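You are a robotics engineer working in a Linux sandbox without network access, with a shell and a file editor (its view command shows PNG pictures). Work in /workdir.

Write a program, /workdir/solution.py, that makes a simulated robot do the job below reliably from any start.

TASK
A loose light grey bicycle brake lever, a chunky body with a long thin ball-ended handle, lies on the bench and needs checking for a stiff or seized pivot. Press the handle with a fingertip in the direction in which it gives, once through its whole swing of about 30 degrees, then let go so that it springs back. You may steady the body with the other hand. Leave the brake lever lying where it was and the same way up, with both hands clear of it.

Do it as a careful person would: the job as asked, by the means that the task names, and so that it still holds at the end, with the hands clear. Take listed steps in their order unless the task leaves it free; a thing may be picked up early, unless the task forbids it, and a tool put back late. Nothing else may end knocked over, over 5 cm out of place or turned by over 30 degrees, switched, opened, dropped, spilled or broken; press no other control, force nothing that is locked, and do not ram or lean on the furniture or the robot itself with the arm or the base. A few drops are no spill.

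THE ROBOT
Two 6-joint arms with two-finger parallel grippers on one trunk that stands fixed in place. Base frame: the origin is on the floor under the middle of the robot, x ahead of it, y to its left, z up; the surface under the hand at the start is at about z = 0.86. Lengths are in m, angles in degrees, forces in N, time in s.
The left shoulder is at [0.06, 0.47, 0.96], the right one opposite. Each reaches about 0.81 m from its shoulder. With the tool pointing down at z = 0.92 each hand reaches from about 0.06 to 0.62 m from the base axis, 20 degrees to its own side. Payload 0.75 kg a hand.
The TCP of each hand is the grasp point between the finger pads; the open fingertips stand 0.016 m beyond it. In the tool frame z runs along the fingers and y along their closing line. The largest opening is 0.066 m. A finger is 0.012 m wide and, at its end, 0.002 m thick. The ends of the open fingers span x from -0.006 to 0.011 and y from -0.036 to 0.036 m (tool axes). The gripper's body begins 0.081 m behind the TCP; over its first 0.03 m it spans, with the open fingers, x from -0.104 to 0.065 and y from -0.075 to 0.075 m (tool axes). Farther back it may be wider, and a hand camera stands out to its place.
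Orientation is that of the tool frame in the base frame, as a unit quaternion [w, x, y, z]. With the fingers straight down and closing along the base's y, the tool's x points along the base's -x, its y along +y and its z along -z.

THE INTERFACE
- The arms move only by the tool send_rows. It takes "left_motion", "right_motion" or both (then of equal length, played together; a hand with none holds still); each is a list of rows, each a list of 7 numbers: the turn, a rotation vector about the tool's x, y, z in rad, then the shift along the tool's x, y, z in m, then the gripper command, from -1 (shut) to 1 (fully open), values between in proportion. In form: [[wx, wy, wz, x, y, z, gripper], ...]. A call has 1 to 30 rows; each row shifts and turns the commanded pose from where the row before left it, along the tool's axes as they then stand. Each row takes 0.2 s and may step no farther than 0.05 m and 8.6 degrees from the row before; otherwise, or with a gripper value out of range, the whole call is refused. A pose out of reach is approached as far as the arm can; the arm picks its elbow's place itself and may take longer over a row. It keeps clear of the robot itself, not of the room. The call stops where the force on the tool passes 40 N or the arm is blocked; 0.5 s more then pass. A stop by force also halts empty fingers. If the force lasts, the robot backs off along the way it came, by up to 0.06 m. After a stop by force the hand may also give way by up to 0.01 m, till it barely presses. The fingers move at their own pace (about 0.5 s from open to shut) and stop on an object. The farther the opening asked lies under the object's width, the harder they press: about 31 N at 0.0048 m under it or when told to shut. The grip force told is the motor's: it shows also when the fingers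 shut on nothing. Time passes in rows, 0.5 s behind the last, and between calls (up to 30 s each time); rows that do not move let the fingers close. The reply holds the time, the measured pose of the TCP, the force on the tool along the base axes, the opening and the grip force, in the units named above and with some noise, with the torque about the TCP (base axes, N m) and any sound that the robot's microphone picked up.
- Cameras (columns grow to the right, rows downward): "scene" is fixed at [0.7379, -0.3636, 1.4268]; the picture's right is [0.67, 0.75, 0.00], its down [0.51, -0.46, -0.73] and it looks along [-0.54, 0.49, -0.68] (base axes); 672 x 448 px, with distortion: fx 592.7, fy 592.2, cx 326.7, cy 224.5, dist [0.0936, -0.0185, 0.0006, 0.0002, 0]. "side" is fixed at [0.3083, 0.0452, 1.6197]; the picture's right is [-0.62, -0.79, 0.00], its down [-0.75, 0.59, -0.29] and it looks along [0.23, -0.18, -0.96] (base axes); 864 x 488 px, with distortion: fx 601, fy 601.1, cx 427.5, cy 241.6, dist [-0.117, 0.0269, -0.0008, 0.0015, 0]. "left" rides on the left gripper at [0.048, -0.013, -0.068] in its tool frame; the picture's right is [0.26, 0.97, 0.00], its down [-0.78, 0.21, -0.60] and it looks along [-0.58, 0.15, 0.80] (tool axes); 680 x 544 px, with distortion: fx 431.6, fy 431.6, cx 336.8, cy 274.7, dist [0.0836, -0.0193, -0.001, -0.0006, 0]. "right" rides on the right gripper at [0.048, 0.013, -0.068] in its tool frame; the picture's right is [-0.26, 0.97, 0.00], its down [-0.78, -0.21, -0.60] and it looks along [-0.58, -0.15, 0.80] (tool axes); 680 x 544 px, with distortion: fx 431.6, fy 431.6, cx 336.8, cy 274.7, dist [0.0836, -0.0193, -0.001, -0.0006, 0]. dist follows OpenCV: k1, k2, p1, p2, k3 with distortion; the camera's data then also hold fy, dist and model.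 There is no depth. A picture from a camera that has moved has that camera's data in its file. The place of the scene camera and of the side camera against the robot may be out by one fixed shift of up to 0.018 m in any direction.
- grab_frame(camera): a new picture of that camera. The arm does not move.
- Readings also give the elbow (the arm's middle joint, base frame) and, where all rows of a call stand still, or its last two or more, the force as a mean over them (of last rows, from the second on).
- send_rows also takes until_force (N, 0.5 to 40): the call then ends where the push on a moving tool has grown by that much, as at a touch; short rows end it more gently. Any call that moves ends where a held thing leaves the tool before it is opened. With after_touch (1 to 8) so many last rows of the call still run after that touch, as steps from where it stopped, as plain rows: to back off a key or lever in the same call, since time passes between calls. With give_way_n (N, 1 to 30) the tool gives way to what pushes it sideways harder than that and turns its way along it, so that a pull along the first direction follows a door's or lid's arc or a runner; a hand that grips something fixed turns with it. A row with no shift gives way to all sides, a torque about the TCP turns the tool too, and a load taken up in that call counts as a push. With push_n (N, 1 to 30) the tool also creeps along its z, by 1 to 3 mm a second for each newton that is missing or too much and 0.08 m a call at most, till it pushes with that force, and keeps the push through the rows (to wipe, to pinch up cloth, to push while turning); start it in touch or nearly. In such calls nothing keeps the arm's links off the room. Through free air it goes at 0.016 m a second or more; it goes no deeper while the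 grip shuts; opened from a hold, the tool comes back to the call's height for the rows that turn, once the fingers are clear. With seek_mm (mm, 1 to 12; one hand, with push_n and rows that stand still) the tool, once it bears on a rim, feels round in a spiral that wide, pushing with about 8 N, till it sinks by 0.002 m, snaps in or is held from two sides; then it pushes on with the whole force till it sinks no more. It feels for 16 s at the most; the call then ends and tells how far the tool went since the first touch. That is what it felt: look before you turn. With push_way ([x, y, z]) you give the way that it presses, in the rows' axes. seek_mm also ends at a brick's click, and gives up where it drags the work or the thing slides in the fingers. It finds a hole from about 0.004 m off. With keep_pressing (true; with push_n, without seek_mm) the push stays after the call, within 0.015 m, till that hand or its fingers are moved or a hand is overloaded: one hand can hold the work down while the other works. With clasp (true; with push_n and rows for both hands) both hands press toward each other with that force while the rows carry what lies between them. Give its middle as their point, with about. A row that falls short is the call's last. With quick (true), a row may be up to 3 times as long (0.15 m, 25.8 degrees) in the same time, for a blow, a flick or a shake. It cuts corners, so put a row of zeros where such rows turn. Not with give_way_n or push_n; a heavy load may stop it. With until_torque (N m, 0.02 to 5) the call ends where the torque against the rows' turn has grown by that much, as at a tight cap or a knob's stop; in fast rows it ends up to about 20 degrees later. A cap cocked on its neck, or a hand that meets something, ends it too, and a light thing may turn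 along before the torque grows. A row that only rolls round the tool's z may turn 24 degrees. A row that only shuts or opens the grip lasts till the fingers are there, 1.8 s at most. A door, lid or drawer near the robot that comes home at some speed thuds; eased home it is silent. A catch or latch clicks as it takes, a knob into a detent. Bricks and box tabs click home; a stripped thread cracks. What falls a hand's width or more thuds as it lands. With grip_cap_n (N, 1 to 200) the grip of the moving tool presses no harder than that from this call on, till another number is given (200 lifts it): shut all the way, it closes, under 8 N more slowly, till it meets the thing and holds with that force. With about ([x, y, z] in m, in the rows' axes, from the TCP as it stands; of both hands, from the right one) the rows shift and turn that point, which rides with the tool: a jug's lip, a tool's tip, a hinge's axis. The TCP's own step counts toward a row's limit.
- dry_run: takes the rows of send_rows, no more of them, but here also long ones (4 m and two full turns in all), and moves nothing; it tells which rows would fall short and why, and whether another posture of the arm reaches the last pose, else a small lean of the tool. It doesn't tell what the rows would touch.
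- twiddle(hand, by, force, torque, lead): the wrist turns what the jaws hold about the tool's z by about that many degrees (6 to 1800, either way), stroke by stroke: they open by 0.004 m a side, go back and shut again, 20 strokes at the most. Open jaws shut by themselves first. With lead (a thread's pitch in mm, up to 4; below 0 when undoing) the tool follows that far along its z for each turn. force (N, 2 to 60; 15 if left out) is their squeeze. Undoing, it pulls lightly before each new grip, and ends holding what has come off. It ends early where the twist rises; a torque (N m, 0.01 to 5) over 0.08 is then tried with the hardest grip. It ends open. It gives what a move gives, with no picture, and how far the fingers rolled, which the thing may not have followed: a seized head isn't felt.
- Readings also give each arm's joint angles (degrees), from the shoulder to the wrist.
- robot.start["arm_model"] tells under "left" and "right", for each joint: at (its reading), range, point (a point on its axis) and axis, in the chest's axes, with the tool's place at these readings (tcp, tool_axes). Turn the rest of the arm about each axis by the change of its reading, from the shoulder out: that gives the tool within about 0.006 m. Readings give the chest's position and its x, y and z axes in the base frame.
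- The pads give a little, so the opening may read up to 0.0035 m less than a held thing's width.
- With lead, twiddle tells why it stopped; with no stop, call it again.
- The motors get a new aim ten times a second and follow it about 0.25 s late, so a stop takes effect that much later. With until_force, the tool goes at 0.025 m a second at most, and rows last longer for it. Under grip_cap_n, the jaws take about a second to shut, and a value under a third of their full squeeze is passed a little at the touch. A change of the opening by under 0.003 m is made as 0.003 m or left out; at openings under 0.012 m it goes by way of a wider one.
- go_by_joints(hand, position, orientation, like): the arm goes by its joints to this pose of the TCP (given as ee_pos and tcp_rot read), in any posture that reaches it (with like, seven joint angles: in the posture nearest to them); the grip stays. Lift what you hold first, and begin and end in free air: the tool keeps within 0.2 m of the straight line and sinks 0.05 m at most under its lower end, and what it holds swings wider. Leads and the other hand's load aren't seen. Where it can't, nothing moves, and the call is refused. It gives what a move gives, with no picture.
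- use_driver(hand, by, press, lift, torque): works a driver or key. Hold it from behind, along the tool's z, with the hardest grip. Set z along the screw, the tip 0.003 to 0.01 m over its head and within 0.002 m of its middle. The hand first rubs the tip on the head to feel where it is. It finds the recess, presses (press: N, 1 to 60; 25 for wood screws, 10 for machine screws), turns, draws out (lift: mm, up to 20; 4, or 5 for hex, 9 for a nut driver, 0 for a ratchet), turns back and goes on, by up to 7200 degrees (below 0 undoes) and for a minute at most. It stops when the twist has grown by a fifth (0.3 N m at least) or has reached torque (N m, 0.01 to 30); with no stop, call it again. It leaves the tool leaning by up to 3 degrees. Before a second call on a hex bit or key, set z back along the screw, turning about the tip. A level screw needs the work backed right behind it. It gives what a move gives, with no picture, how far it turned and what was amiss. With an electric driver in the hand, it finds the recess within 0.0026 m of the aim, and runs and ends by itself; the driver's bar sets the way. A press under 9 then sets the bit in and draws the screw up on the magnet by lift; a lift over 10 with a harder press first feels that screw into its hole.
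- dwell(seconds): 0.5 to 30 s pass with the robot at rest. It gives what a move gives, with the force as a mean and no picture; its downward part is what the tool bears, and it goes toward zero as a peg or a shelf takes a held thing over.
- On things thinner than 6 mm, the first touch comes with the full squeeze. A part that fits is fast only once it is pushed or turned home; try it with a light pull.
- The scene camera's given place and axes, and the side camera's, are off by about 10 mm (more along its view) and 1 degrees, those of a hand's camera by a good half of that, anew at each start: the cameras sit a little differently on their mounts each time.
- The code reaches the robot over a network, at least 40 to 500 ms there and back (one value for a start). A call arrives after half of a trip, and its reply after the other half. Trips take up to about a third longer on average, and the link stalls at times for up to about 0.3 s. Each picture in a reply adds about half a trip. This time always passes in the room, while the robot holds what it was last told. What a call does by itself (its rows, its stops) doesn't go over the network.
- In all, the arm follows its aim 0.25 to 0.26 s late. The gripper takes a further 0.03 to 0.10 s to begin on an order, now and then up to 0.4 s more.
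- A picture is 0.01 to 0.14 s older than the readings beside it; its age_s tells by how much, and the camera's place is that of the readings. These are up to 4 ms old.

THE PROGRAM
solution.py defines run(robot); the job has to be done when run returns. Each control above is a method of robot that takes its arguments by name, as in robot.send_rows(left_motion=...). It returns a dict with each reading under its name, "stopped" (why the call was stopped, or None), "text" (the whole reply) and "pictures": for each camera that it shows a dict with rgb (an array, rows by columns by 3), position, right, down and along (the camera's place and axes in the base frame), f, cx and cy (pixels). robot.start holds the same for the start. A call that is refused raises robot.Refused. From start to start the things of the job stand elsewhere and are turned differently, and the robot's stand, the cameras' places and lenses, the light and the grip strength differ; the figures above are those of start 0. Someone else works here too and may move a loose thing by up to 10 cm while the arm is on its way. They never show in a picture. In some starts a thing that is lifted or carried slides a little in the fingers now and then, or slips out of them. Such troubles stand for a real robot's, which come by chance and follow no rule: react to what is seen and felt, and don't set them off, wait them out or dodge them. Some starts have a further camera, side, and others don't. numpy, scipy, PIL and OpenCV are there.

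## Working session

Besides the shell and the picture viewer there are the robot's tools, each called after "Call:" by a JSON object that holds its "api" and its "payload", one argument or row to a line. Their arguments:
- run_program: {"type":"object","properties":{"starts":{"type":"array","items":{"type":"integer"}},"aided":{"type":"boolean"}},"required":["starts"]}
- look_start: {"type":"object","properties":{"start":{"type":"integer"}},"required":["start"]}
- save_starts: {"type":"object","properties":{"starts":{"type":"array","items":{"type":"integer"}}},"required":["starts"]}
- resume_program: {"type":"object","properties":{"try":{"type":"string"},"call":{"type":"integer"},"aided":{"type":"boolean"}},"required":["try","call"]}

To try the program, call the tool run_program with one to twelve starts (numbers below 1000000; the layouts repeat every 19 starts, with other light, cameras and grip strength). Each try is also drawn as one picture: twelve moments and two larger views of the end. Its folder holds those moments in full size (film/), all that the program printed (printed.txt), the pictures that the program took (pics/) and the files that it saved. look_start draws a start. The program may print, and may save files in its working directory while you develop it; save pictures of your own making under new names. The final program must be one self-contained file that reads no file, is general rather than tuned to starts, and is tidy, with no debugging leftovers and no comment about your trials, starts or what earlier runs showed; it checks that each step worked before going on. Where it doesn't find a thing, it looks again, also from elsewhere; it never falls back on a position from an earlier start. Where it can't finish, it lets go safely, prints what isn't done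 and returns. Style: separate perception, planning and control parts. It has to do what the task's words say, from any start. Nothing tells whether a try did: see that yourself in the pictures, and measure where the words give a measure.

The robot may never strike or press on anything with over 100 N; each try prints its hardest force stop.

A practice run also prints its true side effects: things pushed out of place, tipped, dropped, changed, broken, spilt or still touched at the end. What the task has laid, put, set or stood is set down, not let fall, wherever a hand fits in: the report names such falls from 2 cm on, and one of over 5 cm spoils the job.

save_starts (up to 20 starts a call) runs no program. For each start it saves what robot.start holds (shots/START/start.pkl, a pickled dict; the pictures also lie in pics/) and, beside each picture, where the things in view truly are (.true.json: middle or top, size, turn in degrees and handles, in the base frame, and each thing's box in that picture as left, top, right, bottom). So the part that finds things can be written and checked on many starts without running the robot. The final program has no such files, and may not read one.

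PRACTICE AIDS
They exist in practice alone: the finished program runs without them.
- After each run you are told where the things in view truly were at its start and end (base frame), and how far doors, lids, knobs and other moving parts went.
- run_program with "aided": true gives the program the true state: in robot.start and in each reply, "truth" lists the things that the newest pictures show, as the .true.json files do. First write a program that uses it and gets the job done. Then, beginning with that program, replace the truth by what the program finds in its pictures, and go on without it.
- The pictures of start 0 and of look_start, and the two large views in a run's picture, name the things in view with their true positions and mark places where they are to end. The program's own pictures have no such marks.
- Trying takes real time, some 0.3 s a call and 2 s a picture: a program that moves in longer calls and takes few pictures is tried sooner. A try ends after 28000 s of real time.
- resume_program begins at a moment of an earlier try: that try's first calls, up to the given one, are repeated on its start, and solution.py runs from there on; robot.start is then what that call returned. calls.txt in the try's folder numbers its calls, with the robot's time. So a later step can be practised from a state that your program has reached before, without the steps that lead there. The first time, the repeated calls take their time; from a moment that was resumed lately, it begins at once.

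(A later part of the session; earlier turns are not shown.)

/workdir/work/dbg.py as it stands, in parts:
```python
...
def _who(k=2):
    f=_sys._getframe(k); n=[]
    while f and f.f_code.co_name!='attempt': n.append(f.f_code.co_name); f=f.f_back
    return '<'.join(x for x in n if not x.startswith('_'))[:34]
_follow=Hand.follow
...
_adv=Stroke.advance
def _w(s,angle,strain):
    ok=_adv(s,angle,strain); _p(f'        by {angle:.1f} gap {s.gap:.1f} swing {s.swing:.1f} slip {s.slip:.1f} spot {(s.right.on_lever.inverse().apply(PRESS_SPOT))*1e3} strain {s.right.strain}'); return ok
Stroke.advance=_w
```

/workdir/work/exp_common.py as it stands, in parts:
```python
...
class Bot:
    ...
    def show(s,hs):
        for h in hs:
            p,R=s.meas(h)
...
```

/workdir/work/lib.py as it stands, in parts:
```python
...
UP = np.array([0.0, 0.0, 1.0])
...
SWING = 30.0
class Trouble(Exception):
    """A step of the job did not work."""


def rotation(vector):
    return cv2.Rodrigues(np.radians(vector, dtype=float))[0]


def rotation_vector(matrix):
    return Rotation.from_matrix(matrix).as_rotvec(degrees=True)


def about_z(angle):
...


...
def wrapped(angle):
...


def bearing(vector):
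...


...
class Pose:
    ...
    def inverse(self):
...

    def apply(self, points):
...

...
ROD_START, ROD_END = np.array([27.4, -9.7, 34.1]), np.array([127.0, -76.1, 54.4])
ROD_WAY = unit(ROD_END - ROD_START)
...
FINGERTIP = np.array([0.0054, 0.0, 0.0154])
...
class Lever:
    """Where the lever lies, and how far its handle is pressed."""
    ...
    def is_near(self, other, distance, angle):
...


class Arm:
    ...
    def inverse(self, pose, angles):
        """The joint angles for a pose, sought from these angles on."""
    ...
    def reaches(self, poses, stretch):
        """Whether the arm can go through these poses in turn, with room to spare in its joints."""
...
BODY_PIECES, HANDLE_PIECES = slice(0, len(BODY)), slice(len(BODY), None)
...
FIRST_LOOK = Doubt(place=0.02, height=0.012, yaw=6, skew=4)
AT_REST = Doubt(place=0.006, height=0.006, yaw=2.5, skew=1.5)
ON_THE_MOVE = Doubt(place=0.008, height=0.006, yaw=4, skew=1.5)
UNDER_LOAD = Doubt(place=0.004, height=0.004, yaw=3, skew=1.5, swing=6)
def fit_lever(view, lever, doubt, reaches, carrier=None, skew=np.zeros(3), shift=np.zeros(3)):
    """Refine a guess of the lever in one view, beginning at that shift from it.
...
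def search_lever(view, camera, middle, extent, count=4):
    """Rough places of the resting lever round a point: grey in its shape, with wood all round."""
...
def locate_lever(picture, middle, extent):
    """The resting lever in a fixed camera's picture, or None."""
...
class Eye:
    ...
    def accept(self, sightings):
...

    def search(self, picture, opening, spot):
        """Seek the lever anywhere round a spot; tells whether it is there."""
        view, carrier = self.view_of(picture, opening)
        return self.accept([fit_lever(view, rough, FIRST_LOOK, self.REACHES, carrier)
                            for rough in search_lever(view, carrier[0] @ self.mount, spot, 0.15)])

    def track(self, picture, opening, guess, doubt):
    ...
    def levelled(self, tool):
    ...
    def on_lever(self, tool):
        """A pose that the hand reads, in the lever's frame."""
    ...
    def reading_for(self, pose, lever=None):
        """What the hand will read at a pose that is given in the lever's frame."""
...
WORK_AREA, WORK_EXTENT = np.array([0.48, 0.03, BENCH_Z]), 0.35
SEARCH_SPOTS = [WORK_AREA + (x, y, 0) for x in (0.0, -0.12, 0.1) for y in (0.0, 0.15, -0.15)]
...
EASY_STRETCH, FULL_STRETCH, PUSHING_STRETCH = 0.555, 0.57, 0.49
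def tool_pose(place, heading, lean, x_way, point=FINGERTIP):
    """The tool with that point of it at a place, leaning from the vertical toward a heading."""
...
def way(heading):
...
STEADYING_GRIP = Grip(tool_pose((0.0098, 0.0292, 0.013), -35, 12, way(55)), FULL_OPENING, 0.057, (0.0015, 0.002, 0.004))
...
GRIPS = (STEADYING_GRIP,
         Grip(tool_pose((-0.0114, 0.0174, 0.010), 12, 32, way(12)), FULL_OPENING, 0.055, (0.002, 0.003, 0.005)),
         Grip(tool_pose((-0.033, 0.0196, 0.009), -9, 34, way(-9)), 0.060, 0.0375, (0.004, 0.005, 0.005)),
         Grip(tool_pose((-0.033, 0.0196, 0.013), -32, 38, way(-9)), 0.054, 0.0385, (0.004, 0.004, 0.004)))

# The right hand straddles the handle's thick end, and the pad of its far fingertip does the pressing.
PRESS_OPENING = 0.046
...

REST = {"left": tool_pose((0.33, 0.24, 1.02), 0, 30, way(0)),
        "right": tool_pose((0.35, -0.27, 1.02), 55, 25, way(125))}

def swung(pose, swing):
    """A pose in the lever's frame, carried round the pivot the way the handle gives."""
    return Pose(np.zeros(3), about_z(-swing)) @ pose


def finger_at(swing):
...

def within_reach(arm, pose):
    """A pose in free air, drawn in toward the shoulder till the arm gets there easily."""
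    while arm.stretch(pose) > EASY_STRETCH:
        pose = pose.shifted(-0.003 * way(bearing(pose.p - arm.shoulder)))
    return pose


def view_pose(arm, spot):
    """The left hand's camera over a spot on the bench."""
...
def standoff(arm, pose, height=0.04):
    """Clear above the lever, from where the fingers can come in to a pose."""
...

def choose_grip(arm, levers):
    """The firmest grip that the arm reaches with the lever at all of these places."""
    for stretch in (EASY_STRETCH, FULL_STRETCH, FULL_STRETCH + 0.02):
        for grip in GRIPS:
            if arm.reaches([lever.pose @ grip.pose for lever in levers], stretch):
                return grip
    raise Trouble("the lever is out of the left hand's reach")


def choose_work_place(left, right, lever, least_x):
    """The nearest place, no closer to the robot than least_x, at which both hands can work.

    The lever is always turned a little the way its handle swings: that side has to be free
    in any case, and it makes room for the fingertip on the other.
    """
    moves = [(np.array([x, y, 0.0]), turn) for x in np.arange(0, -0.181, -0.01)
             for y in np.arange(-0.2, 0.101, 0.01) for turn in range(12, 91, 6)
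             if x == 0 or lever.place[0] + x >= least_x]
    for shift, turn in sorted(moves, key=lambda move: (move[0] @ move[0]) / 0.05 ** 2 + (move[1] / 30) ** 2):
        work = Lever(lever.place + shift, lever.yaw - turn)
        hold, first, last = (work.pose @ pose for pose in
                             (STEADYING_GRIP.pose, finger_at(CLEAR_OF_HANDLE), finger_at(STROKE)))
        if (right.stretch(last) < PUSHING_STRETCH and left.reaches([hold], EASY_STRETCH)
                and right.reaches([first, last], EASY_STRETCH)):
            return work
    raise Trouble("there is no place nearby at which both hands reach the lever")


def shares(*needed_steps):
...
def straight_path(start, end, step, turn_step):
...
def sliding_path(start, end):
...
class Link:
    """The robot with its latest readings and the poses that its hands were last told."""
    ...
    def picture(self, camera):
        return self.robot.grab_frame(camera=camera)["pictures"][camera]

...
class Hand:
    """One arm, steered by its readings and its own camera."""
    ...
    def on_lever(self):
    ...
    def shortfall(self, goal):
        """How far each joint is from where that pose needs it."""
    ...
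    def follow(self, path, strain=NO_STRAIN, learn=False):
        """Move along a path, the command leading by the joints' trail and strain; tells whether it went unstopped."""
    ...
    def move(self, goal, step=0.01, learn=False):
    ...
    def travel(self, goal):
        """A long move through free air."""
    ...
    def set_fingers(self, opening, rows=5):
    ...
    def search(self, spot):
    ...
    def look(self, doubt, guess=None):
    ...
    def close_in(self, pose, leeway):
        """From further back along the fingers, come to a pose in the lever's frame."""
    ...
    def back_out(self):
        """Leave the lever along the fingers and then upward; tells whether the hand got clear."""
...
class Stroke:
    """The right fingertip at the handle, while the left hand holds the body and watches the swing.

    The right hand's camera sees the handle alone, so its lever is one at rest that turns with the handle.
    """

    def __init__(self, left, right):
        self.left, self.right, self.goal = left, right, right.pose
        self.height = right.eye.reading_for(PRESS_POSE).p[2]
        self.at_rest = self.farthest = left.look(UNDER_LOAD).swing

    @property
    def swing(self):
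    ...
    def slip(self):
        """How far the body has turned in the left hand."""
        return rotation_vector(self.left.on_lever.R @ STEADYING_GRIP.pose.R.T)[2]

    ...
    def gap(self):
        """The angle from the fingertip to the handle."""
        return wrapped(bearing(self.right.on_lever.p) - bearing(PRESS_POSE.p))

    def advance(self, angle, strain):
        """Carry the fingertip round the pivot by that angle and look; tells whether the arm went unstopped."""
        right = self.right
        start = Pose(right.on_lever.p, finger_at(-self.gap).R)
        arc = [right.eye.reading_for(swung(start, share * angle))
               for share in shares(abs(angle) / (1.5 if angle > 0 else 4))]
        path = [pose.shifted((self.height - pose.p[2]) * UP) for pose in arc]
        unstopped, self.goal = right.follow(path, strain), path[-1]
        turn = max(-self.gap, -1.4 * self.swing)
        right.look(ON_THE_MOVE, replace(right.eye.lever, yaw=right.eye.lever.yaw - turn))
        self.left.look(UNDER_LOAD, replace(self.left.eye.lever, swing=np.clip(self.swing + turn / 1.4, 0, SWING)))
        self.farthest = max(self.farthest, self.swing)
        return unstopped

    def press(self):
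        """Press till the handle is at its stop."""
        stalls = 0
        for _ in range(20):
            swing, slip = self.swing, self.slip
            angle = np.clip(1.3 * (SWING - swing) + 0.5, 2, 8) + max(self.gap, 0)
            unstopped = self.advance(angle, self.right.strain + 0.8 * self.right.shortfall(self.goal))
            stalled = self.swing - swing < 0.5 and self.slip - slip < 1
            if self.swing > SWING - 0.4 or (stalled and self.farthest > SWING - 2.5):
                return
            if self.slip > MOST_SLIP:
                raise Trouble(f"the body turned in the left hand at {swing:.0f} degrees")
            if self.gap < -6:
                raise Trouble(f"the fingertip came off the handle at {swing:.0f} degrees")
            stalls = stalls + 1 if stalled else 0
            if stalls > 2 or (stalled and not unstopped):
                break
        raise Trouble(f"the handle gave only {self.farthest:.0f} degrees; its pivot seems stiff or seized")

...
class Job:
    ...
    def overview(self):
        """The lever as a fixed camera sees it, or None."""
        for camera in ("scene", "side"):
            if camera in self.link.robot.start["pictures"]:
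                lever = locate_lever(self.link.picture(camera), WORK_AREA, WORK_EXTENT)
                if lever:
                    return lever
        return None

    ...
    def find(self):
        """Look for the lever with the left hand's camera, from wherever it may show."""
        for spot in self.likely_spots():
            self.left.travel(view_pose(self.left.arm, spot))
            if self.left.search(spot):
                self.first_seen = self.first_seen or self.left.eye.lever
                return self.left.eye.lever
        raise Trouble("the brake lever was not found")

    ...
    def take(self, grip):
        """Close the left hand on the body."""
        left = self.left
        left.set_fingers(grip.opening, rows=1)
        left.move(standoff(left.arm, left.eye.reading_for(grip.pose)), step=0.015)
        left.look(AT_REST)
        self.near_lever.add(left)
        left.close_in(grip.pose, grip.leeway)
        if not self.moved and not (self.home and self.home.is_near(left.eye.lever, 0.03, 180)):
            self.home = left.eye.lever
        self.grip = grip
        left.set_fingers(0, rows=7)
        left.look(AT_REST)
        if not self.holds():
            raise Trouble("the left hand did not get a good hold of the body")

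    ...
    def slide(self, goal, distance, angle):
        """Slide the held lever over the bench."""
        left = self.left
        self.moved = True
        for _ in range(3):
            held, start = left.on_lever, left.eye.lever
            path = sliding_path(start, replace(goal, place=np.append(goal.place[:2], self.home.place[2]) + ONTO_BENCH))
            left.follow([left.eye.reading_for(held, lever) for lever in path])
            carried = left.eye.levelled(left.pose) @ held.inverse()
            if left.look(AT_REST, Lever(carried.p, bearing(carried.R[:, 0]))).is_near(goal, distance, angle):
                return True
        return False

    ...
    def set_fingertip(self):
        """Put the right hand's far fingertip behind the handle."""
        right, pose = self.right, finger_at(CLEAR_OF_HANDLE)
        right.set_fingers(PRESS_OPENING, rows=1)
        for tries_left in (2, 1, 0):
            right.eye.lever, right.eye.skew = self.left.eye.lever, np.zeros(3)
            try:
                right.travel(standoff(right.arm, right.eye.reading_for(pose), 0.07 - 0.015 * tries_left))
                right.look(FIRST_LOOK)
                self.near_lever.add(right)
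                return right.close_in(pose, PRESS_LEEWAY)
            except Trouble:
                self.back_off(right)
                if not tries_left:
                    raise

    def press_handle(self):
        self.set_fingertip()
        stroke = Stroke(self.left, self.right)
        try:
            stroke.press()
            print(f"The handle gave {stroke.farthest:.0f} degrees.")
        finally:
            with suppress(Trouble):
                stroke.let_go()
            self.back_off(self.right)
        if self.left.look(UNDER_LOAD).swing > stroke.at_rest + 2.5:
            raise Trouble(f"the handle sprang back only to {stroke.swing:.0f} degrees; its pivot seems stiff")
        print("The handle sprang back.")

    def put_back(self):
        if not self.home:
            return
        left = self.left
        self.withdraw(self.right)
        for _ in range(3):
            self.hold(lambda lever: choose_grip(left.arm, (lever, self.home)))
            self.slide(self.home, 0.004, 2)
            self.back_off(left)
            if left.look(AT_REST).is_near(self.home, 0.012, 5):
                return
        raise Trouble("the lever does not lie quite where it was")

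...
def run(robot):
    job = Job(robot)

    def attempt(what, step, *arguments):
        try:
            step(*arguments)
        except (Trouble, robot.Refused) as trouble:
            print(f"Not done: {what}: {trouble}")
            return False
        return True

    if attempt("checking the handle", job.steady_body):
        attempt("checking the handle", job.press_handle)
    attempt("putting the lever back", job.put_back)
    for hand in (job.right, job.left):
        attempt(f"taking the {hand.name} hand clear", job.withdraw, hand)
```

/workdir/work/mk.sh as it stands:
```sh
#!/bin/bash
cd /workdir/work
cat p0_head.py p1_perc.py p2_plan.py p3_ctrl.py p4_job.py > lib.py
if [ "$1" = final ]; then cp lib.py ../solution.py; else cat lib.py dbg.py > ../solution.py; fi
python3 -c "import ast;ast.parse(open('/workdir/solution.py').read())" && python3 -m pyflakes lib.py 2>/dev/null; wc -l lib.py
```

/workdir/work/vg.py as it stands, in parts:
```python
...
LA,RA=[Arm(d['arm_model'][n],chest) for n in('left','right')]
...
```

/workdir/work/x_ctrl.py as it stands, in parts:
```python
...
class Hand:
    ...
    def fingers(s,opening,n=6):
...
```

```bash
cd /workdir/work && cp p2_plan.py old_p2.py && cp p4_job.py old_p4.py && python3 - <<'EOF'
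s=open('p2_plan.py').read()
a=s.index("# The right hand straddles"); b=s.index("REST = {")
s=s[:a]+'''# The right hand straddles the handle's thick end and presses with the pad of its far fingertip.
# It leans along the handle, so that the pad stands upright and the handle cannot slide off it.
# To spare its wrist, it turns only half as far as the handle.
PRESS_OPENING = 0.046
PAD = np.array([FINGERTIP[0], PRESS_OPENING / 2 - 0.007, -0.008])
PRESS_SPOT = (ROD_END - 27 * ROD_WAY) / 1000
PRESS_HEADING, PRESS_LEAN, HAND_TURN = 136.0, 34.0, 0.5
PRESS_LEEWAY = (0.004, 0.005, 0.004)
CLEAR_OF_HANDLE = -7.0
# The left arm yields to the spring, so the handle turns farther on the bench than on its pivot.
STROKE = SWING + 16
RUN_IN = 0.028

'''+s[b:]
a=s.index("def swung"); b=s.index("def within_reach")
s=s[:a]+'''def finger_at(turn):
    """The right hand in the lever's frame, with its pad carried round the pivot by that angle."""
    heading = PRESS_HEADING - HAND_TURN * turn
    return tool_pose(about_z(-turn) @ PRESS_SPOT, heading, PRESS_LEAN, way(heading), PAD)


'''+s[b:]
a=s.index("def choose_grip"); b=s.index("def choose_work_place")
s=s[:a]+'''def firmest_grip(arm, levers, stretch):
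    """The firmest grip that the arm reaches with the lever at all of these places, or None."""
    return next((grip for grip in GRIPS
                 if arm.reaches([lever.pose @ grip.pose for lever in levers], stretch)), None)


def choose_slide(arm, lever, goal):
    """A grip and how far it takes the lever: to the goal, or to a stage from which another grip does."""
    half_turned = lever.yaw + wrapped(goal.yaw - lever.yaw) / 2
    for stretch in (EASY_STRETCH, FULL_STRETCH, FULL_STRETCH + 0.02):
        for stage in (goal, Lever(goal.place, half_turned), Lever(lever.place, half_turned)):
            grip = firmest_grip(arm, (lever, stage), stretch)
            if grip and firmest_grip(arm, (stage, goal), stretch):
                return grip, stage
    raise Trouble("the lever is out of the left hand's reach")


'''+s[b:]
s=s.replace("np.arange(-0.2, 0.101, 0.01)","np.arange(-0.2, 0.201, 0.01)")
s=s.replace('''        hold, first, last = (work.pose @ pose for pose in
                             (STEADYING_GRIP.pose, finger_at(CLEAR_OF_HANDLE), finger_at(STROKE)))
''','''        hold, first, last = (work.pose @ pose for pose in poses)
''').replace('''    moves = [(np.array([x, y''','''    poses = STEADYING_GRIP.pose, finger_at(CLEAR_OF_HANDLE), finger_at(STROKE)
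    moves = [(np.array([x, y''')
s=s.rstrip('\n')+'''


def pressing_arc(first, now, pivot, angle):
    """Poses that carry the pad on round the pivot by that angle, at the height that it had at first."""
    start, spoke = first.apply(PAD), now.apply(PAD) - pivot
    path = []
    for share in shares(angle / 1.5):
        pad = pivot + about_z(-share * angle) @ spoke
        axes = about_z(HAND_TURN * wrapped(bearing(pad - pivot) - bearing(start - pivot))) @ first.R
        path.append(Pose((*pad[:2], start[2]) - axes @ PAD, axes))
    return path


'''
open('p2_plan.py','w').write(s)

s=open('p0_head.py').read()
s=s.replace('''    """A step of the job did not work."""
''','''    """A step of the job did not work."""


class StiffPivot(Exception):
    """The handle does not move as it should, so pressing it again would only force it."""
''')
open('p0_head.py','w').write(s)

s=open('p1_perc.py').read()
s=s.replace('''        return self.accept([fit_lever(view, rough, FIRST_LOOK, self.REACHES, carrier)
                            for rough in search_lever(view, carrier[0] @ self.mount, spot, 0.15)])
''','''        guesses = search_lever(view, carrier[0] @ self.mount, spot, 0.15) + [self.lever]
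        return self.accept([fit_lever(view, guess, FIRST_LOOK, self.REACHES, carrier) for guess in guesses if guess])
''')
open('p1_perc.py','w').write(s)
EOF
cat > p4_job.py <<'EOF'
# ----------------------------------------------------------------------------
# The job
# ----------------------------------------------------------------------------

MOST_SLIDE_TOWARD_EDGE = 0.08
ONTO_BENCH = -0.002 * UP
# A hard squeeze would twist the body out of the steadying grip, so the fingers only cage it.
CAGE_SQUEEZE = 0.001
MOST_SLIP = 22.0
SWING_LEEWAY = 2.5


class Stroke:
    """The right fingertip at the handle, while the left hand holds the body and watches the swing.

    The right hand's camera sees the handle alone, so its lever is one at rest that turns with the handle.
    """

    def __init__(self, left, right):
        self.left, self.right = left, right
        self.first, self.goal = right.eye.reading_for(finger_at(CLEAR_OF_HANDLE)), right.pose
        self.way_back = []
        self.farthest = left.look(UNDER_LOAD).swing

    @property
    def swing(self):
        return self.left.eye.lever.swing

    @property
    def is_through(self):
        return self.farthest > SWING - SWING_LEEWAY

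    @property
    def slip(self):
        """How far the body has turned in the left hand."""
        return rotation_vector(self.left.on_lever.R @ STEADYING_GRIP.pose.R.T)[2]

    @property
    def gap(self):
        """The angle from the fingertip to the handle."""
        return wrapped(bearing(self.right.on_lever.apply(PAD)) - bearing(PRESS_SPOT))

    def advance(self, angle):
        """Carry the fingertip round the pivot by that angle and look; tells whether the arm went unstopped."""
        left, right = self.left, self.right
        self.way_back.insert(0, (right.pose, right.strain))
        path = pressing_arc(self.first, right.pose, right.eye.lever.place, angle)
        unstopped = right.follow(path, right.strain + 0.8 * right.shortfall(self.goal))
        self.goal = path[-1]
        turn = max(-self.gap, 0)
        right.look(ON_THE_MOVE, replace(right.eye.lever, yaw=right.eye.lever.yaw - turn))
        left.look(UNDER_LOAD, replace(left.eye.lever, swing=min(self.swing + turn * SWING / STROKE, SWING)))
        self.farthest = max(self.farthest, self.swing)
        return unstopped

    def press(self):
        """Press, in ever shorter steps, till the handle is at its stop."""
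        stalls = 0
        for _ in range(20):
            swing, slip = self.swing, self.slip
            unstopped = self.advance(np.clip(1.3 * (SWING - swing) + 0.5, 2, 8) + max(self.gap, 0))
            stalls = stalls + 1 if self.swing - swing < 0.5 and self.slip - slip < 1 else 0
            if self.swing > SWING - 0.4 or (stalls and self.is_through):
                return
            if self.slip > MOST_SLIP:
                raise Trouble(f"the body turned in the left hand at {swing:.0f} degrees")
            if self.gap < -6 or self.swing < swing - 5:
                raise Trouble(f"the fingertip lost the handle at {swing:.0f} degrees")
            if stalls > 2 or (stalls > 1 and not unstopped):
                break
        raise StiffPivot(f"the handle gave only {self.farthest:.0f} degrees")

    def let_go(self):
        """Draw the fingertip back the way it came."""
        for pose, strain in self.way_back:
            self.right.follow(straight_path(self.right.pose, pose, 0.006, 5), strain)


class Job:
    def __init__(self, robot):
        self.link = Link(robot)
        self.left = Hand(self.link, "left", (BODY_PIECES, HANDLE_PIECES))
        self.right = Hand(self.link, "right", (HANDLE_PIECES,))
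        self.first_seen = self.home = self.work = self.grip = None
        self.moved = False
        self.near_lever = set()

    def overview(self):
        """The lever as a fixed camera sees it, or None."""
        for camera in ("scene", "side"):
            if camera in self.link.robot.start["pictures"]:
                lever = locate_lever(self.link.picture(camera), WORK_AREA, WORK_EXTENT)
                if lever:
                    return lever
        return None

    def likely_spots(self):
        if self.left.eye.lever:
            yield self.left.eye.lever.place
        for _ in range(2):
            lever = self.overview()
            if lever:
                self.first_seen = self.first_seen or lever
                yield lever.place
            self.left.travel(REST["left"])
        yield from SEARCH_SPOTS

    def find(self):
        """With both hands off the lever, look for it with the left hand's camera from wherever it may show."""
        self.withdraw(self.right)
        self.back_off(self.left)
        for spot in self.likely_spots():
            self.left.travel(view_pose(self.left.arm, spot))
            if self.left.search(spot):
                self.first_seen = self.first_seen or self.left.eye.lever
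                return self.left.eye.lever
        raise Trouble("the brake lever was not found")

    def back_off(self, hand):
        """Let go, and draw a hand back from the lever along its fingers."""
        if hand is self.left and self.grip:
            hand.set_fingers(self.grip.opening)
            self.grip = None
        if hand in self.near_lever and hand.back_out():
            self.near_lever.remove(hand)

    def withdraw(self, hand):
        self.back_off(hand)
        if np.linalg.norm(hand.pose.p - REST[hand.name].p) > 0.04:
            hand.travel(REST[hand.name])

    def holds(self, grip):
        return (self.grip is grip and abs(self.left.opening - grip.width) < 0.006
                and np.linalg.norm(self.left.on_lever.p - grip.pose.p) < 0.012)

    def hold(self, grip):
        """Have the body in the left hand by that grip."""
        if self.holds(grip):
            return
        left = self.left
        self.back_off(left)
        left.set_fingers(grip.opening, rows=1)
        left.move(standoff(left.arm, left.eye.reading_for(grip.pose)), step=0.015)
        left.look(AT_REST)
        self.near_lever.add(left)
        left.close_in(grip.pose, grip.leeway)
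        if not self.moved and not (self.home and self.home.is_near(left.eye.lever, 0.03, 180)):
            self.home = left.eye.lever
        self.grip = grip
        left.set_fingers(0, rows=7)
        left.look(AT_REST)
        if not self.holds(grip):
            raise Trouble("the left hand did not get a good hold of the body")

    def slide(self, goal):
        """Slide the held lever over the bench."""
        left, held = self.left, self.left.on_lever
        self.moved = True
        goal = replace(goal, place=np.append(goal.place[:2], self.home.place[2]) + ONTO_BENCH)
        left.follow([left.eye.reading_for(held, lever) for lever in sliding_path(left.eye.lever, goal)])
        carried = left.eye.levelled(left.pose) @ held.inverse()
        left.look(AT_REST, Lever(carried.p, bearing(carried.R[:, 0])))

    def bring(self, goal, distance, angle):
        """Slide the lever to within that distance and angle of a goal, changing grips on the way if need be."""
        for _ in range(5):
            grip, stage = choose_slide(self.left.arm, self.left.eye.lever, goal)
            self.hold(self.grip if self.grip and self.left.eye.lever.is_near(goal, 0.02, 8) else grip)
            self.slide(stage)
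            if self.left.eye.lever.is_near(goal, distance, angle):
                return
        raise Trouble("the lever could not be slid into place")

    def steady_body(self):
        """Bring the lever to where both hands can work, and hold it there."""
        left, lever = self.left, self.find()
        if not self.moved:
            least_x = self.first_seen.place[0] - MOST_SLIDE_TOWARD_EDGE
            self.work = choose_work_place(left.arm, self.right.arm, lever, least_x)
        self.bring(self.work, 0.01, 3)
        self.hold(STEADYING_GRIP)
        left.set_fingers(left.opening - CAGE_SQUEEZE, rows=3)
        left.look(AT_REST)

    def set_fingertip(self):
        """Put the right hand's far fingertip behind the handle."""
        right, pose = self.right, finger_at(CLEAR_OF_HANDLE)
        self.back_off(right)
        right.set_fingers(PRESS_OPENING, rows=1)
        right.eye.lever, right.eye.skew = self.left.eye.lever, np.zeros(3)
        right.travel(standoff(right.arm, right.eye.reading_for(pose)))
        right.look(FIRST_LOOK)
        self.near_lever.add(right)
        right.close_in(pose, PRESS_LEEWAY)

    def press_handle(self):
        """Press the handle through its swing and let go of it."""
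        retry(self.steady_body, 4)
        retry(self.set_fingertip, 2)
        stroke = Stroke(self.left, self.right)
        try:
            stroke.press()
        except Trouble:
            if not stroke.is_through:
                raise
        finally:
            stroke.let_go()
        print(f"The handle gave {stroke.farthest:.0f} degrees.")

    def check_return(self):
        self.find()
        swing = self.left.look(UNDER_LOAD).swing
        if swing > SWING_LEEWAY:
            raise StiffPivot(f"the handle sprang back only to {swing:.0f} degrees")
        print("The handle sprang back.")

    def put_back(self):
        if not self.home:
            return
        self.find()
        self.bring(self.home, 0.004, 2)
        self.back_off(self.left)
        if not self.left.look(AT_REST).is_near(self.home, 0.012, 5):
            raise Trouble("the lever does not lie quite where it was")
        print("The lever lies where it was.")


def retry(step, tries):
    for _ in range(tries - 1):
        with suppress(Trouble):
            return step()
    return step()


def run(robot):
    job = Job(robot)

    def attempt(what, step, tries):
        try:
            retry(step, tries)
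        except (Trouble, StiffPivot, robot.Refused) as trouble:
            print(f"Not done: {what}: {trouble}")
            return False
        return True

    if attempt("pressing the handle", job.press_handle, 3):
        attempt("seeing the handle spring back", job.check_return, 2)
    attempt("putting the lever back", job.put_back, 4)
    attempt("taking the right hand clear", lambda: job.withdraw(job.right), 2)
    attempt("taking the left hand clear", lambda: job.withdraw(job.left), 2)
EOF
python3 - <<'EOF'
s=open('/workdir/work/dbg.py').read()
s=s.replace("def _w(s,angle,strain):\n    ok=_adv(s,angle,strain)","def _w(s,angle):\n    ok=_adv(s,angle)")
s=s.replace("if not x.startswith('_'))","if not x.startswith('_') and x!='retry')")
open('/workdir/work/dbg.py','w').write(s)
EOF
./mk.sh; cat > tplan.py <<'EOF'
import time
from lib import *
from vg import LA as L,RA as R
np.set_printoptions(precision=0,suppress=True,linewidth=200)
def chain(a,b):
    o=[]
    for _ in range(4):
        g,st=choose_slide(L,a,b); o.append((GRIPS.index(g),round(st.yaw),round(max(L.stretch(x.pose@g.pose) for x in(a,st)),3))); a=st
        if st is b: break
    return o
for c in [(.48,0),(.38,.05),(.48,.05),(.38,0),(.53,.15),(.38,.1),(.53,.1),(.43,.05),(.48,.15),(.53,0),(.53,-.05),(.53,-.1),(.53,.25),(.45,-.07),(.6,.1),(.3,.1)]:
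  for yaw in (-4,4):
    lv=Lever(np.array([c[0]+.004,c[1]-.021,.86]),yaw); t=time.time()
    try:
        w=choose_work_place(L,R,lv,min(lv.place[0],.534)-.08)
        print(c,yaw,(w.place-lv.place)[:2]*1e3,w.yaw,chain(lv,w),chain(w,lv),'%.1fs'%(time.time()-t))
    except Trouble as e: print(c,yaw,e)
EOF
python3 tplan.py
```

```text
1106 lib.py
(0.48, 0) -4 [-60.  30.] -28 [(2, -28, np.float64(0.524))] [(2, -4, np.float64(0.524))] 0.1s
(0.48, 0) 4 [-70.  20.] -26 [(2, -26, np.float64(0.54))] [(2, 4, np.float64(0.54))] 0.2s
(0.38, 0.05) -4 [-20. -10.] -16 [(0, -16, np.float64(0.505))] [(0, -4, np.float64(0.505))] 0.1s
(0.38, 0.05) 4 [  0. -10.] -20 [(0, -20, np.float64(0.517))] [(0, 4, np.float64(0.517))] 0.1s
(0.48, 0.05) -4 [-50.   0.] -34 [(1, -34, np.float64(0.537))] [(1, -4, np.float64(0.537))] 0.3s
(0.48, 0.05) 4 [-50.   0.] -32 [(1, -32, np.float64(0.552))] [(1, 4, np.float64(0.552))] 0.3s
(0.38, 0) -4 [0. 0.] -16 [(0, -16, np.float64(0.547))] [(0, -4, np.float64(0.547))] 0.0s
(0.38, 0) 4 [  0. -10.] -14 [(0, -14, np.float64(0.554))] [(0, 4, np.float64(0.554))] 0.1s
(0.53, 0.15) -4 [-70. -50.] -46 [(0, -46, np.float64(0.55))] [(0, -4, np.float64(0.55))] 0.3s
(0.53, 0.15) 4 [-70. -30.] -50 [(0, -50, np.float64(0.543))] [(0, 4, np.float64(0.543))] 0.3s
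(0.38, 0.1) -4 [-20. -20.] -22 [(0, -22, np.float64(0.476))] [(0, -4, np.float64(0.476))] 0.1s
(0.38, 0.1) 4 [-10. -10.] -26 [(0, -26, np.float64(0.477))] [(0, 4, np.float64(0.477))] 0.3s
(0.53, 0.1) -4 [-70.   0.] -46 [(1, -46, np.float64(0.529))] [(1, -4, np.float64(0.529))] 0.2s
(0.53, 0.1) 4 [-80.   0.] -44 [(1, -44, np.float64(0.542))] [(1, 4, np.float64(0.542))] 0.3s
(0.43, 0.05) -4 [-20.   0.] -28 [(0, -28, np.float64(0.536))] [(0, -4, np.float64(0.536))] 0.2s
(0.43, 0.05) 4 [-20. -20.] -26 [(0, -26, np.float64(0.547))] [(0, 4, np.float64(0.547))] 0.4s
(0.48, 0.15) -4 [-30. -40.] -46 [(0, -46, np.float64(0.537))] [(0, -4, np.float64(0.537))] 0.4s
(0.48, 0.15) 4 [-20. -30.] -50 [(0, -50, np.float64(0.542))] [(0, 4, np.float64(0.542))] 0.5s
(0.53, 0) -4 [-80.  90.] -46 [(2, -25, np.float64(0.552)), (0, -46, np.float64(0.549))] [(0, -25, np.float64(0.549)), (2, -4, np.float64(0.552))] 0.3s
(0.53, 0) 4 [-80.  80.] -44 [(2, -20, np.float64(0.566)), (0, -44, np.float64(0.553))] [(0, -20, np.float64(0.553)), (2, -8, np.float64(0.546)), (3, 4, np.float64(0.526))] 0.3s
(0.53, -0.05) -4 the lever is out of the left hand's reach
(0.53, -0.05) 4 the lever is out of the left hand's reach
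(0.53, -0.1) -4 the lever is out of the left hand's reach
(0.53, -0.1) 4 the lever is out of the left hand's reach
(0.53, 0.25) -4 [ -80. -140.] -46 [(0, -46, np.float64(0.537))] [(0, -4, np.float64(0.537))] 0.4s
(0.53, 0.25) 4 [ -70. -130.] -50 [(0, -50, np.float64(0.542))] [(0, 4, np.float64(0.542))] 0.3s
(0.45, -0.07) -4 [-70.  60.] -16 [(3, -16, np.float64(0.531))] [(3, -4, np.float64(0.531))] 0.1s
(0.45, -0.07) 4 [-70.  60.] -14 [(3, -14, np.float64(0.543))] [(3, 4, np.float64(0.543))] 0.1s
(0.6, 0.1) -4 [-140.    0.] -46 [(2, -25, np.float64(0.525)), (0, -46, np.float64(0.55))] [(0, -25, np.float64(0.55)), (2, -4, np.float64(0.525))] 0.3s
(0.6, 0.1) 4 [-140.    0.] -50 [(2, -23, np.float64(0.536)), (0, -50, np.float64(0.554))] [(0, -23, np.float64(0.554)), (2, 4, np.float64(0.536))] 0.4s
(0.3, 0.1) -4 [0. 0.] -16 [(0, -16, np.float64(0.423))] [(0, -4, np.float64(0.423))] 0.0s
(0.3, 0.1) 4 [0. 0.] -14 [(0, -14, np.float64(0.423))] [(0, 4, np.float64(0.423))] 0.1s
```

```bash
cd /workdir/work && python3 - <<'EOF'
s=open('p2_plan.py').read()
s=s.replace('''    half_turned = lever.yaw + wrapped(goal.yaw - lever.yaw) / 2
''','''    stages = [Lever(place, lever.yaw + share * wrapped(goal.yaw - lever.yaw))
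              for place in (goal.place, lever.place) for share in (1, 0.5, 0.25, 0.75)]
''').replace("for stage in (goal, Lever(goal.place, half_turned), Lever(lever.place, half_turned)):","for stage in stages:")
open('p2_plan.py','w').write(s)
s=open('tplan.py').read()
s=s.replace("if st is b: break","if st.is_near(b,.001,.1): break").replace("round(max(L.stretch(x.pose@g.pose) for x in(a,st)),3)","int(1e3*max(L.stretch(x.pose@g.pose) for x in(a,st)))")
open('tplan.py','w').write(s)
EOF
./mk.sh; python3 tplan.py | tail -14
```

```text
1107 lib.py
(0.53, 0) -4 [-80.  90.] -46 [(2, -25, 551), (0, -46, 548)] [(0, -4, 548), (2, -4, 551)] 0.3s
(0.53, 0) 4 [-80.  80.] -44 [(3, -8, 526), (0, -44, 553)] [(0, 4, 553), (3, 4, 526)] 0.3s
(0.53, -0.05) -4 [-80. 140.] -46 [(3, -14, 556), (0, -46, 548)] [(0, -4, 548), (3, -4, 556)] 0.4s
(0.53, -0.05) 4 [-80. 130.] -44 [(3, -8, 566), (0, -44, 553)] [(0, 4, 553), (3, 4, 566)] 0.4s
(0.53, -0.1) -4 the lever is out of the left hand's reach
(0.53, -0.1) 4 the lever is out of the left hand's reach
(0.53, 0.25) -4 [ -80. -140.] -46 [(0, -46, 536)] [(0, -4, 536)] 0.4s
(0.53, 0.25) 4 [ -70. -130.] -50 [(0, -50, 542)] [(0, 4, 542)] 0.3s
(0.45, -0.07) -4 [-70.  60.] -16 [(3, -16, 530)] [(3, -4, 530)] 0.1s
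(0.45, -0.07) 4 [-70.  60.] -14 [(3, -14, 543)] [(3, 4, 543)] 0.1s
(0.6, 0.1) -4 [-140.    0.] -46 [(2, -25, 525), (0, -46, 550)] [(0, -4, 550), (2, -4, 525)] 0.4s
(0.6, 0.1) 4 [-140.    0.] -50 [(2, -23, 535), (0, -50, 553)] [(0, 4, 553), (2, 4, 535)] 0.4s
(0.3, 0.1) -4 [0. 0.] -16 [(0, -16, 423)] [(0, -4, 423)] 0.0s
(0.3, 0.1) 4 [0. 0.] -14 [(0, -14, 422)] [(0, 4, 422)] 0.1s
```

Call:
{"api": "run_program", "payload": {
  "starts": [11,8,2,16,7],
  "aided": true
}}

```text
start 11: the program ran to its end; ended at 165 s after 109 calls; force stops 0; side effects: none; picture: runs/021_start11/film.png
truly, at the start (base frame, m): brake lever arm middle [0.549, -0.059, 0.903], turned to -0.0 degrees (shut 0.0, open 30.0); brake lever middle [0.48, 0.0, 0.882], turned -90.0 degrees; spanner middle [0.63, 0.17, 0.864], turned -96.0 degrees; sanding block middle [0.64, -0.28, 0.875], turned -170.0 degrees; hex key middle [0.71, 0.21, 0.862], turned -110.0 degrees; scooter wheel middle [0.71, -0.05, 0.885], turned 180.0 degrees; nut middle [0.69, 0.27, 0.864], turned -140.0 degrees; nut middle [0.69, 0.305, 0.864], turned -160.0 degrees; short mudguard middle [0.44, -0.6, 0.886], turned -92.0 degrees; wheel hub middle [0.77, 0.095, 0.909], turned 180.0 degrees; cross screwdriver middle [0.61, 0.41, 0.875], turned -85.0 degrees
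truly, at the end (base frame, m): brake lever arm middle [0.547, -0.059, 0.903], turned to -0.0 degrees (shut 0.0, open 30.0); brake lever middle [0.478, -0.001, 0.882], turned -90.0 degrees; sanding block middle [0.64, -0.28, 0.875], turned -170.0 degrees; spanner middle [0.63, 0.17, 0.864], turned -96.0 degrees; right bench drawer middle [0.524, -0.3, 0.723], slid to 0.0 (shut 0.0, open 0.34); short mudguard middle [0.44, -0.6, 0.886], turned -92.0 degrees
truly, parts that move: brake lever arm turns from 0 (shut) to 30 (open) degrees: -0 at the start, -0 to 29.4 on the way, -0 at the end; gauge needle turns from 0 (shut) to 240 (open) degrees: -0 at the start, -0 to -0 on the way, -0 at the end; right bench drawer slides from 0 (shut) to 340 (open) mm: 0 at the start, 0 to 0 on the way, 0 at the end
The handle gave 30 degrees.
The handle sprang back.
The lever lies where it was.

start 8: the program ran to its end; ended at 143 s after 106 calls; force stops 0; side effects: none; picture: runs/021_start8/film.png
truly, at the start (base frame, m): brake lever arm middle [0.599, 0.041, 0.903], turned to -0.0 degrees (shut 0.0, open 30.0); brake lever middle [0.53, 0.1, 0.882], turned -90.0 degrees; spanner middle [0.68, 0.27, 0.864], turned -96.0 degrees; sanding block middle [0.69, -0.18, 0.875], turned -170.0 degrees; right bench drawer middle [0.574, -0.2, 0.723], slid to 0.0 (shut 0.0, open 0.34); hex key middle [0.76, 0.31, 0.862], turned -110.0 degrees
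truly, at the end (base frame, m): brake lever arm middle [0.598, 0.037, 0.903], turned to -0.0 degrees (shut 0.0, open 30.0); brake lever middle [0.53, 0.095, 0.882], turned -90.0 degrees; short mudguard middle [0.49, -0.5, 0.886], turned -92.0 degrees; sanding block middle [0.69, -0.18, 0.875], turned -170.0 degrees; right bench drawer middle [0.574, -0.2, 0.723], slid to 0.0 (shut 0.0, open 0.34); spanner middle [0.68, 0.27, 0.864], turned -96.0 degrees
truly, parts that move: brake lever arm turns from 0 (shut) to 30 (open) degrees: -0 at the start, -0 to 29.9 on the way, -0 at the end; right bench drawer slides from 0 (shut) to 340 (open) mm: 0 at the start, 0 to 0 on the way, 0 at the end
The handle gave 31 degrees.
The handle sprang back.
The lever lies where it was.

start 2: the program ran to its end; ended at 126 s after 95 calls; force stops 0; side effects: none; picture: runs/021_start2/film.png
truly, at the start (base frame, m): brake lever arm middle [0.549, -0.009, 0.903], turned to -0.0 degrees (shut 0.0, open 30.0); brake lever middle [0.48, 0.05, 0.882], turned -90.0 degrees; spanner middle [0.63, 0.22, 0.864], turned -96.0 degrees; sanding block middle [0.64, -0.23, 0.875], turned -170.0 degrees; scooter wheel middle [0.71, 0.0, 0.885], turned 180.0 degrees; hex key middle [0.71, 0.26, 0.862], turned -110.0 degrees; hub nut middle [0.77, 0.145, 0.944], turned 180.0 degrees; nut middle [0.69, 0.32, 0.864], turned -140.0 degrees
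truly, at the end (base frame, m): brake lever arm middle [0.549, -0.012, 0.903], turned to -0.0 degrees (shut 0.0, open 30.0); brake lever middle [0.481, 0.047, 0.882], turned -91.0 degrees; short mudguard middle [0.44, -0.55, 0.886], turned -92.0 degrees; sanding block middle [0.64, -0.23, 0.875], turned -170.0 degrees; spanner middle [0.63, 0.22, 0.864], turned -96.0 degrees; cross screwdriver middle [0.61, 0.46, 0.875], turned -85.0 degrees; hex key middle [0.71, 0.26, 0.862], turned -110.0 degrees; nut middle [0.69, 0.32, 0.864], turned -140.0 degrees; nut middle [0.69, 0.355, 0.864], turned -160.0 degrees; nut middle [0.69, 0.39, 0.864], turned 180.0 degrees
truly, parts that move: brake lever arm turns from 0 (shut) to 30 (open) degrees: -0 at the start, -0 to 30 on the way, -0 at the end; gauge needle turns from 0 (shut) to 240 (open) degrees: -0 at the start, -0 to -0 on the way, -0 at the end; right bench drawer slides from 0 (shut) to 340 (open) mm: 0 at the start, 0 to 0 on the way, 0 at the end
The handle gave 30 degrees.
The handle sprang back.
The lever lies where it was.

start 16: the program ran to its end; ended at 192 s after 112 calls; force stops 0; side effects: none; picture: runs/021_start16/film.png
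truly, at the start (base frame, m): brake lever arm middle [0.599, -0.059, 0.903], turned to -0.0 degrees (shut 0.0, open 30.0); brake lever middle [0.53, 0.0, 0.882], turned -90.0 degrees; spanner middle [0.68, 0.17, 0.864], turned -96.0 degrees; sanding block middle [0.69, -0.28, 0.875], turned -170.0 degrees; right bench drawer middle [0.574, -0.3, 0.723], slid to 0.0 (shut 0.0, open 0.34); short mudguard middle [0.49, -0.6, 0.886], turned -92.0 degrees
truly, at the end (base frame, m): brake lever arm middle [0.599, -0.064, 0.903], turned to -0.0 degrees (shut 0.0, open 30.0); brake lever middle [0.532, -0.003, 0.882], turned -92.0 degrees; sanding block middle [0.69, -0.28, 0.875], turned -170.0 degrees; short mudguard middle [0.49, -0.6, 0.886], turned -92.0 degrees; right bench drawer middle [0.574, -0.3, 0.723], slid to 0.0 (shut 0.0, open 0.34); spanner middle [0.68, 0.17, 0.864], turned -96.0 degrees; cross screwdriver middle [0.66, 0.41, 0.875], turned -85.0 degrees
truly, parts that move: brake lever arm turns from 0 (shut) to 30 (open) degrees: -0 at the start, -0 to 29.2 on the way, -0 at the end; right bench drawer slides from 0 (shut) to 340 (open) mm: 0 at the start, 0 to 0 on the way, 0 at the end
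The handle gave 30 degrees.
The handle sprang back.
The lever lies where it was.

start 7: the program ran to its end; ended at 126 s after 95 calls; force stops 0; side effects: none; picture: runs/021_start7/film.png
truly, at the start (base frame, m): brake lever arm middle [0.449, 0.042, 0.903], turned to -0.0 degrees (shut 0.0, open 30.0); brake lever middle [0.38, 0.1, 0.882], turned -90.0 degrees; sanding block middle [0.54, -0.18, 0.875], turned -170.0 degrees; right bench drawer middle [0.424, -0.2, 0.723], slid to 0.0 (shut 0.0, open 0.34); spanner middle [0.53, 0.27, 0.864], turned -96.0 degrees; scooter wheel middle [0.61, 0.05, 0.885], turned 180.0 degrees; sponge middle [0.68, -0.19, 0.876]; hub nut middle [0.67, 0.195, 0.944], turned 180.0 degrees; hex key middle [0.61, 0.31, 0.862], turned -110.0 degrees; wheel hub middle [0.67, 0.195, 0.909], turned 180.0 degrees; nut middle [0.59, 0.37, 0.864], turned -140.0 degrees; nut middle [0.59, 0.405, 0.864], turned -160.0 degrees
truly, at the end (base frame, m): brake lever arm middle [0.449, 0.04, 0.903], turned to -0.0 degrees (shut 0.0, open 30.0); brake lever middle [0.381, 0.099, 0.882], turned -91.0 degrees; short mudguard middle [0.34, -0.5, 0.886], turned -92.0 degrees; spanner middle [0.53, 0.27, 0.864], turned -96.0 degrees; sanding block middle [0.54, -0.18, 0.875], turned -170.0 degrees; hex key middle [0.61, 0.31, 0.862], turned -110.0 degrees; right bench drawer middle [0.424, -0.2, 0.723], slid to 0.0 (shut 0.0, open 0.34); nut middle [0.59, 0.37, 0.864], turned -140.0 degrees; nut middle [0.59, 0.405, 0.864], turned -160.0 degrees; hub nut middle [0.67, 0.195, 0.944], turned 180.0 degrees; tyre lever middle [0.346, -0.121, 0.707], turned -174.0 degrees; nut middle [0.59, 0.44, 0.864], turned 180.0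 degrees; wheel hub middle [0.67, 0.195, 0.909], turned 180.0 degrees; scooter wheel middle [0.61, 0.05, 0.885], turned 180.0 degrees; sponge middle [0.68, -0.19, 0.876]; grease tin middle [0.67, 0.41, 0.874], turned 180.0 degrees
truly, parts that move: brake lever arm turns from 0 (shut) to 30 (open) degrees: -0 at the start, -0 to 30 on the way, -0 at the end; right bench drawer slides from 0 (shut) to 340 (open) mm: 0 at the start, 0 to 0 on the way, 0 at the end; gauge needle turns from 0 (shut) to 240 (open) degrees: -0 at the start, -0 to -0 on the way, -0 at the end
The handle gave 30 degrees.
The handle sprang back.
The lever lies where it was.
```

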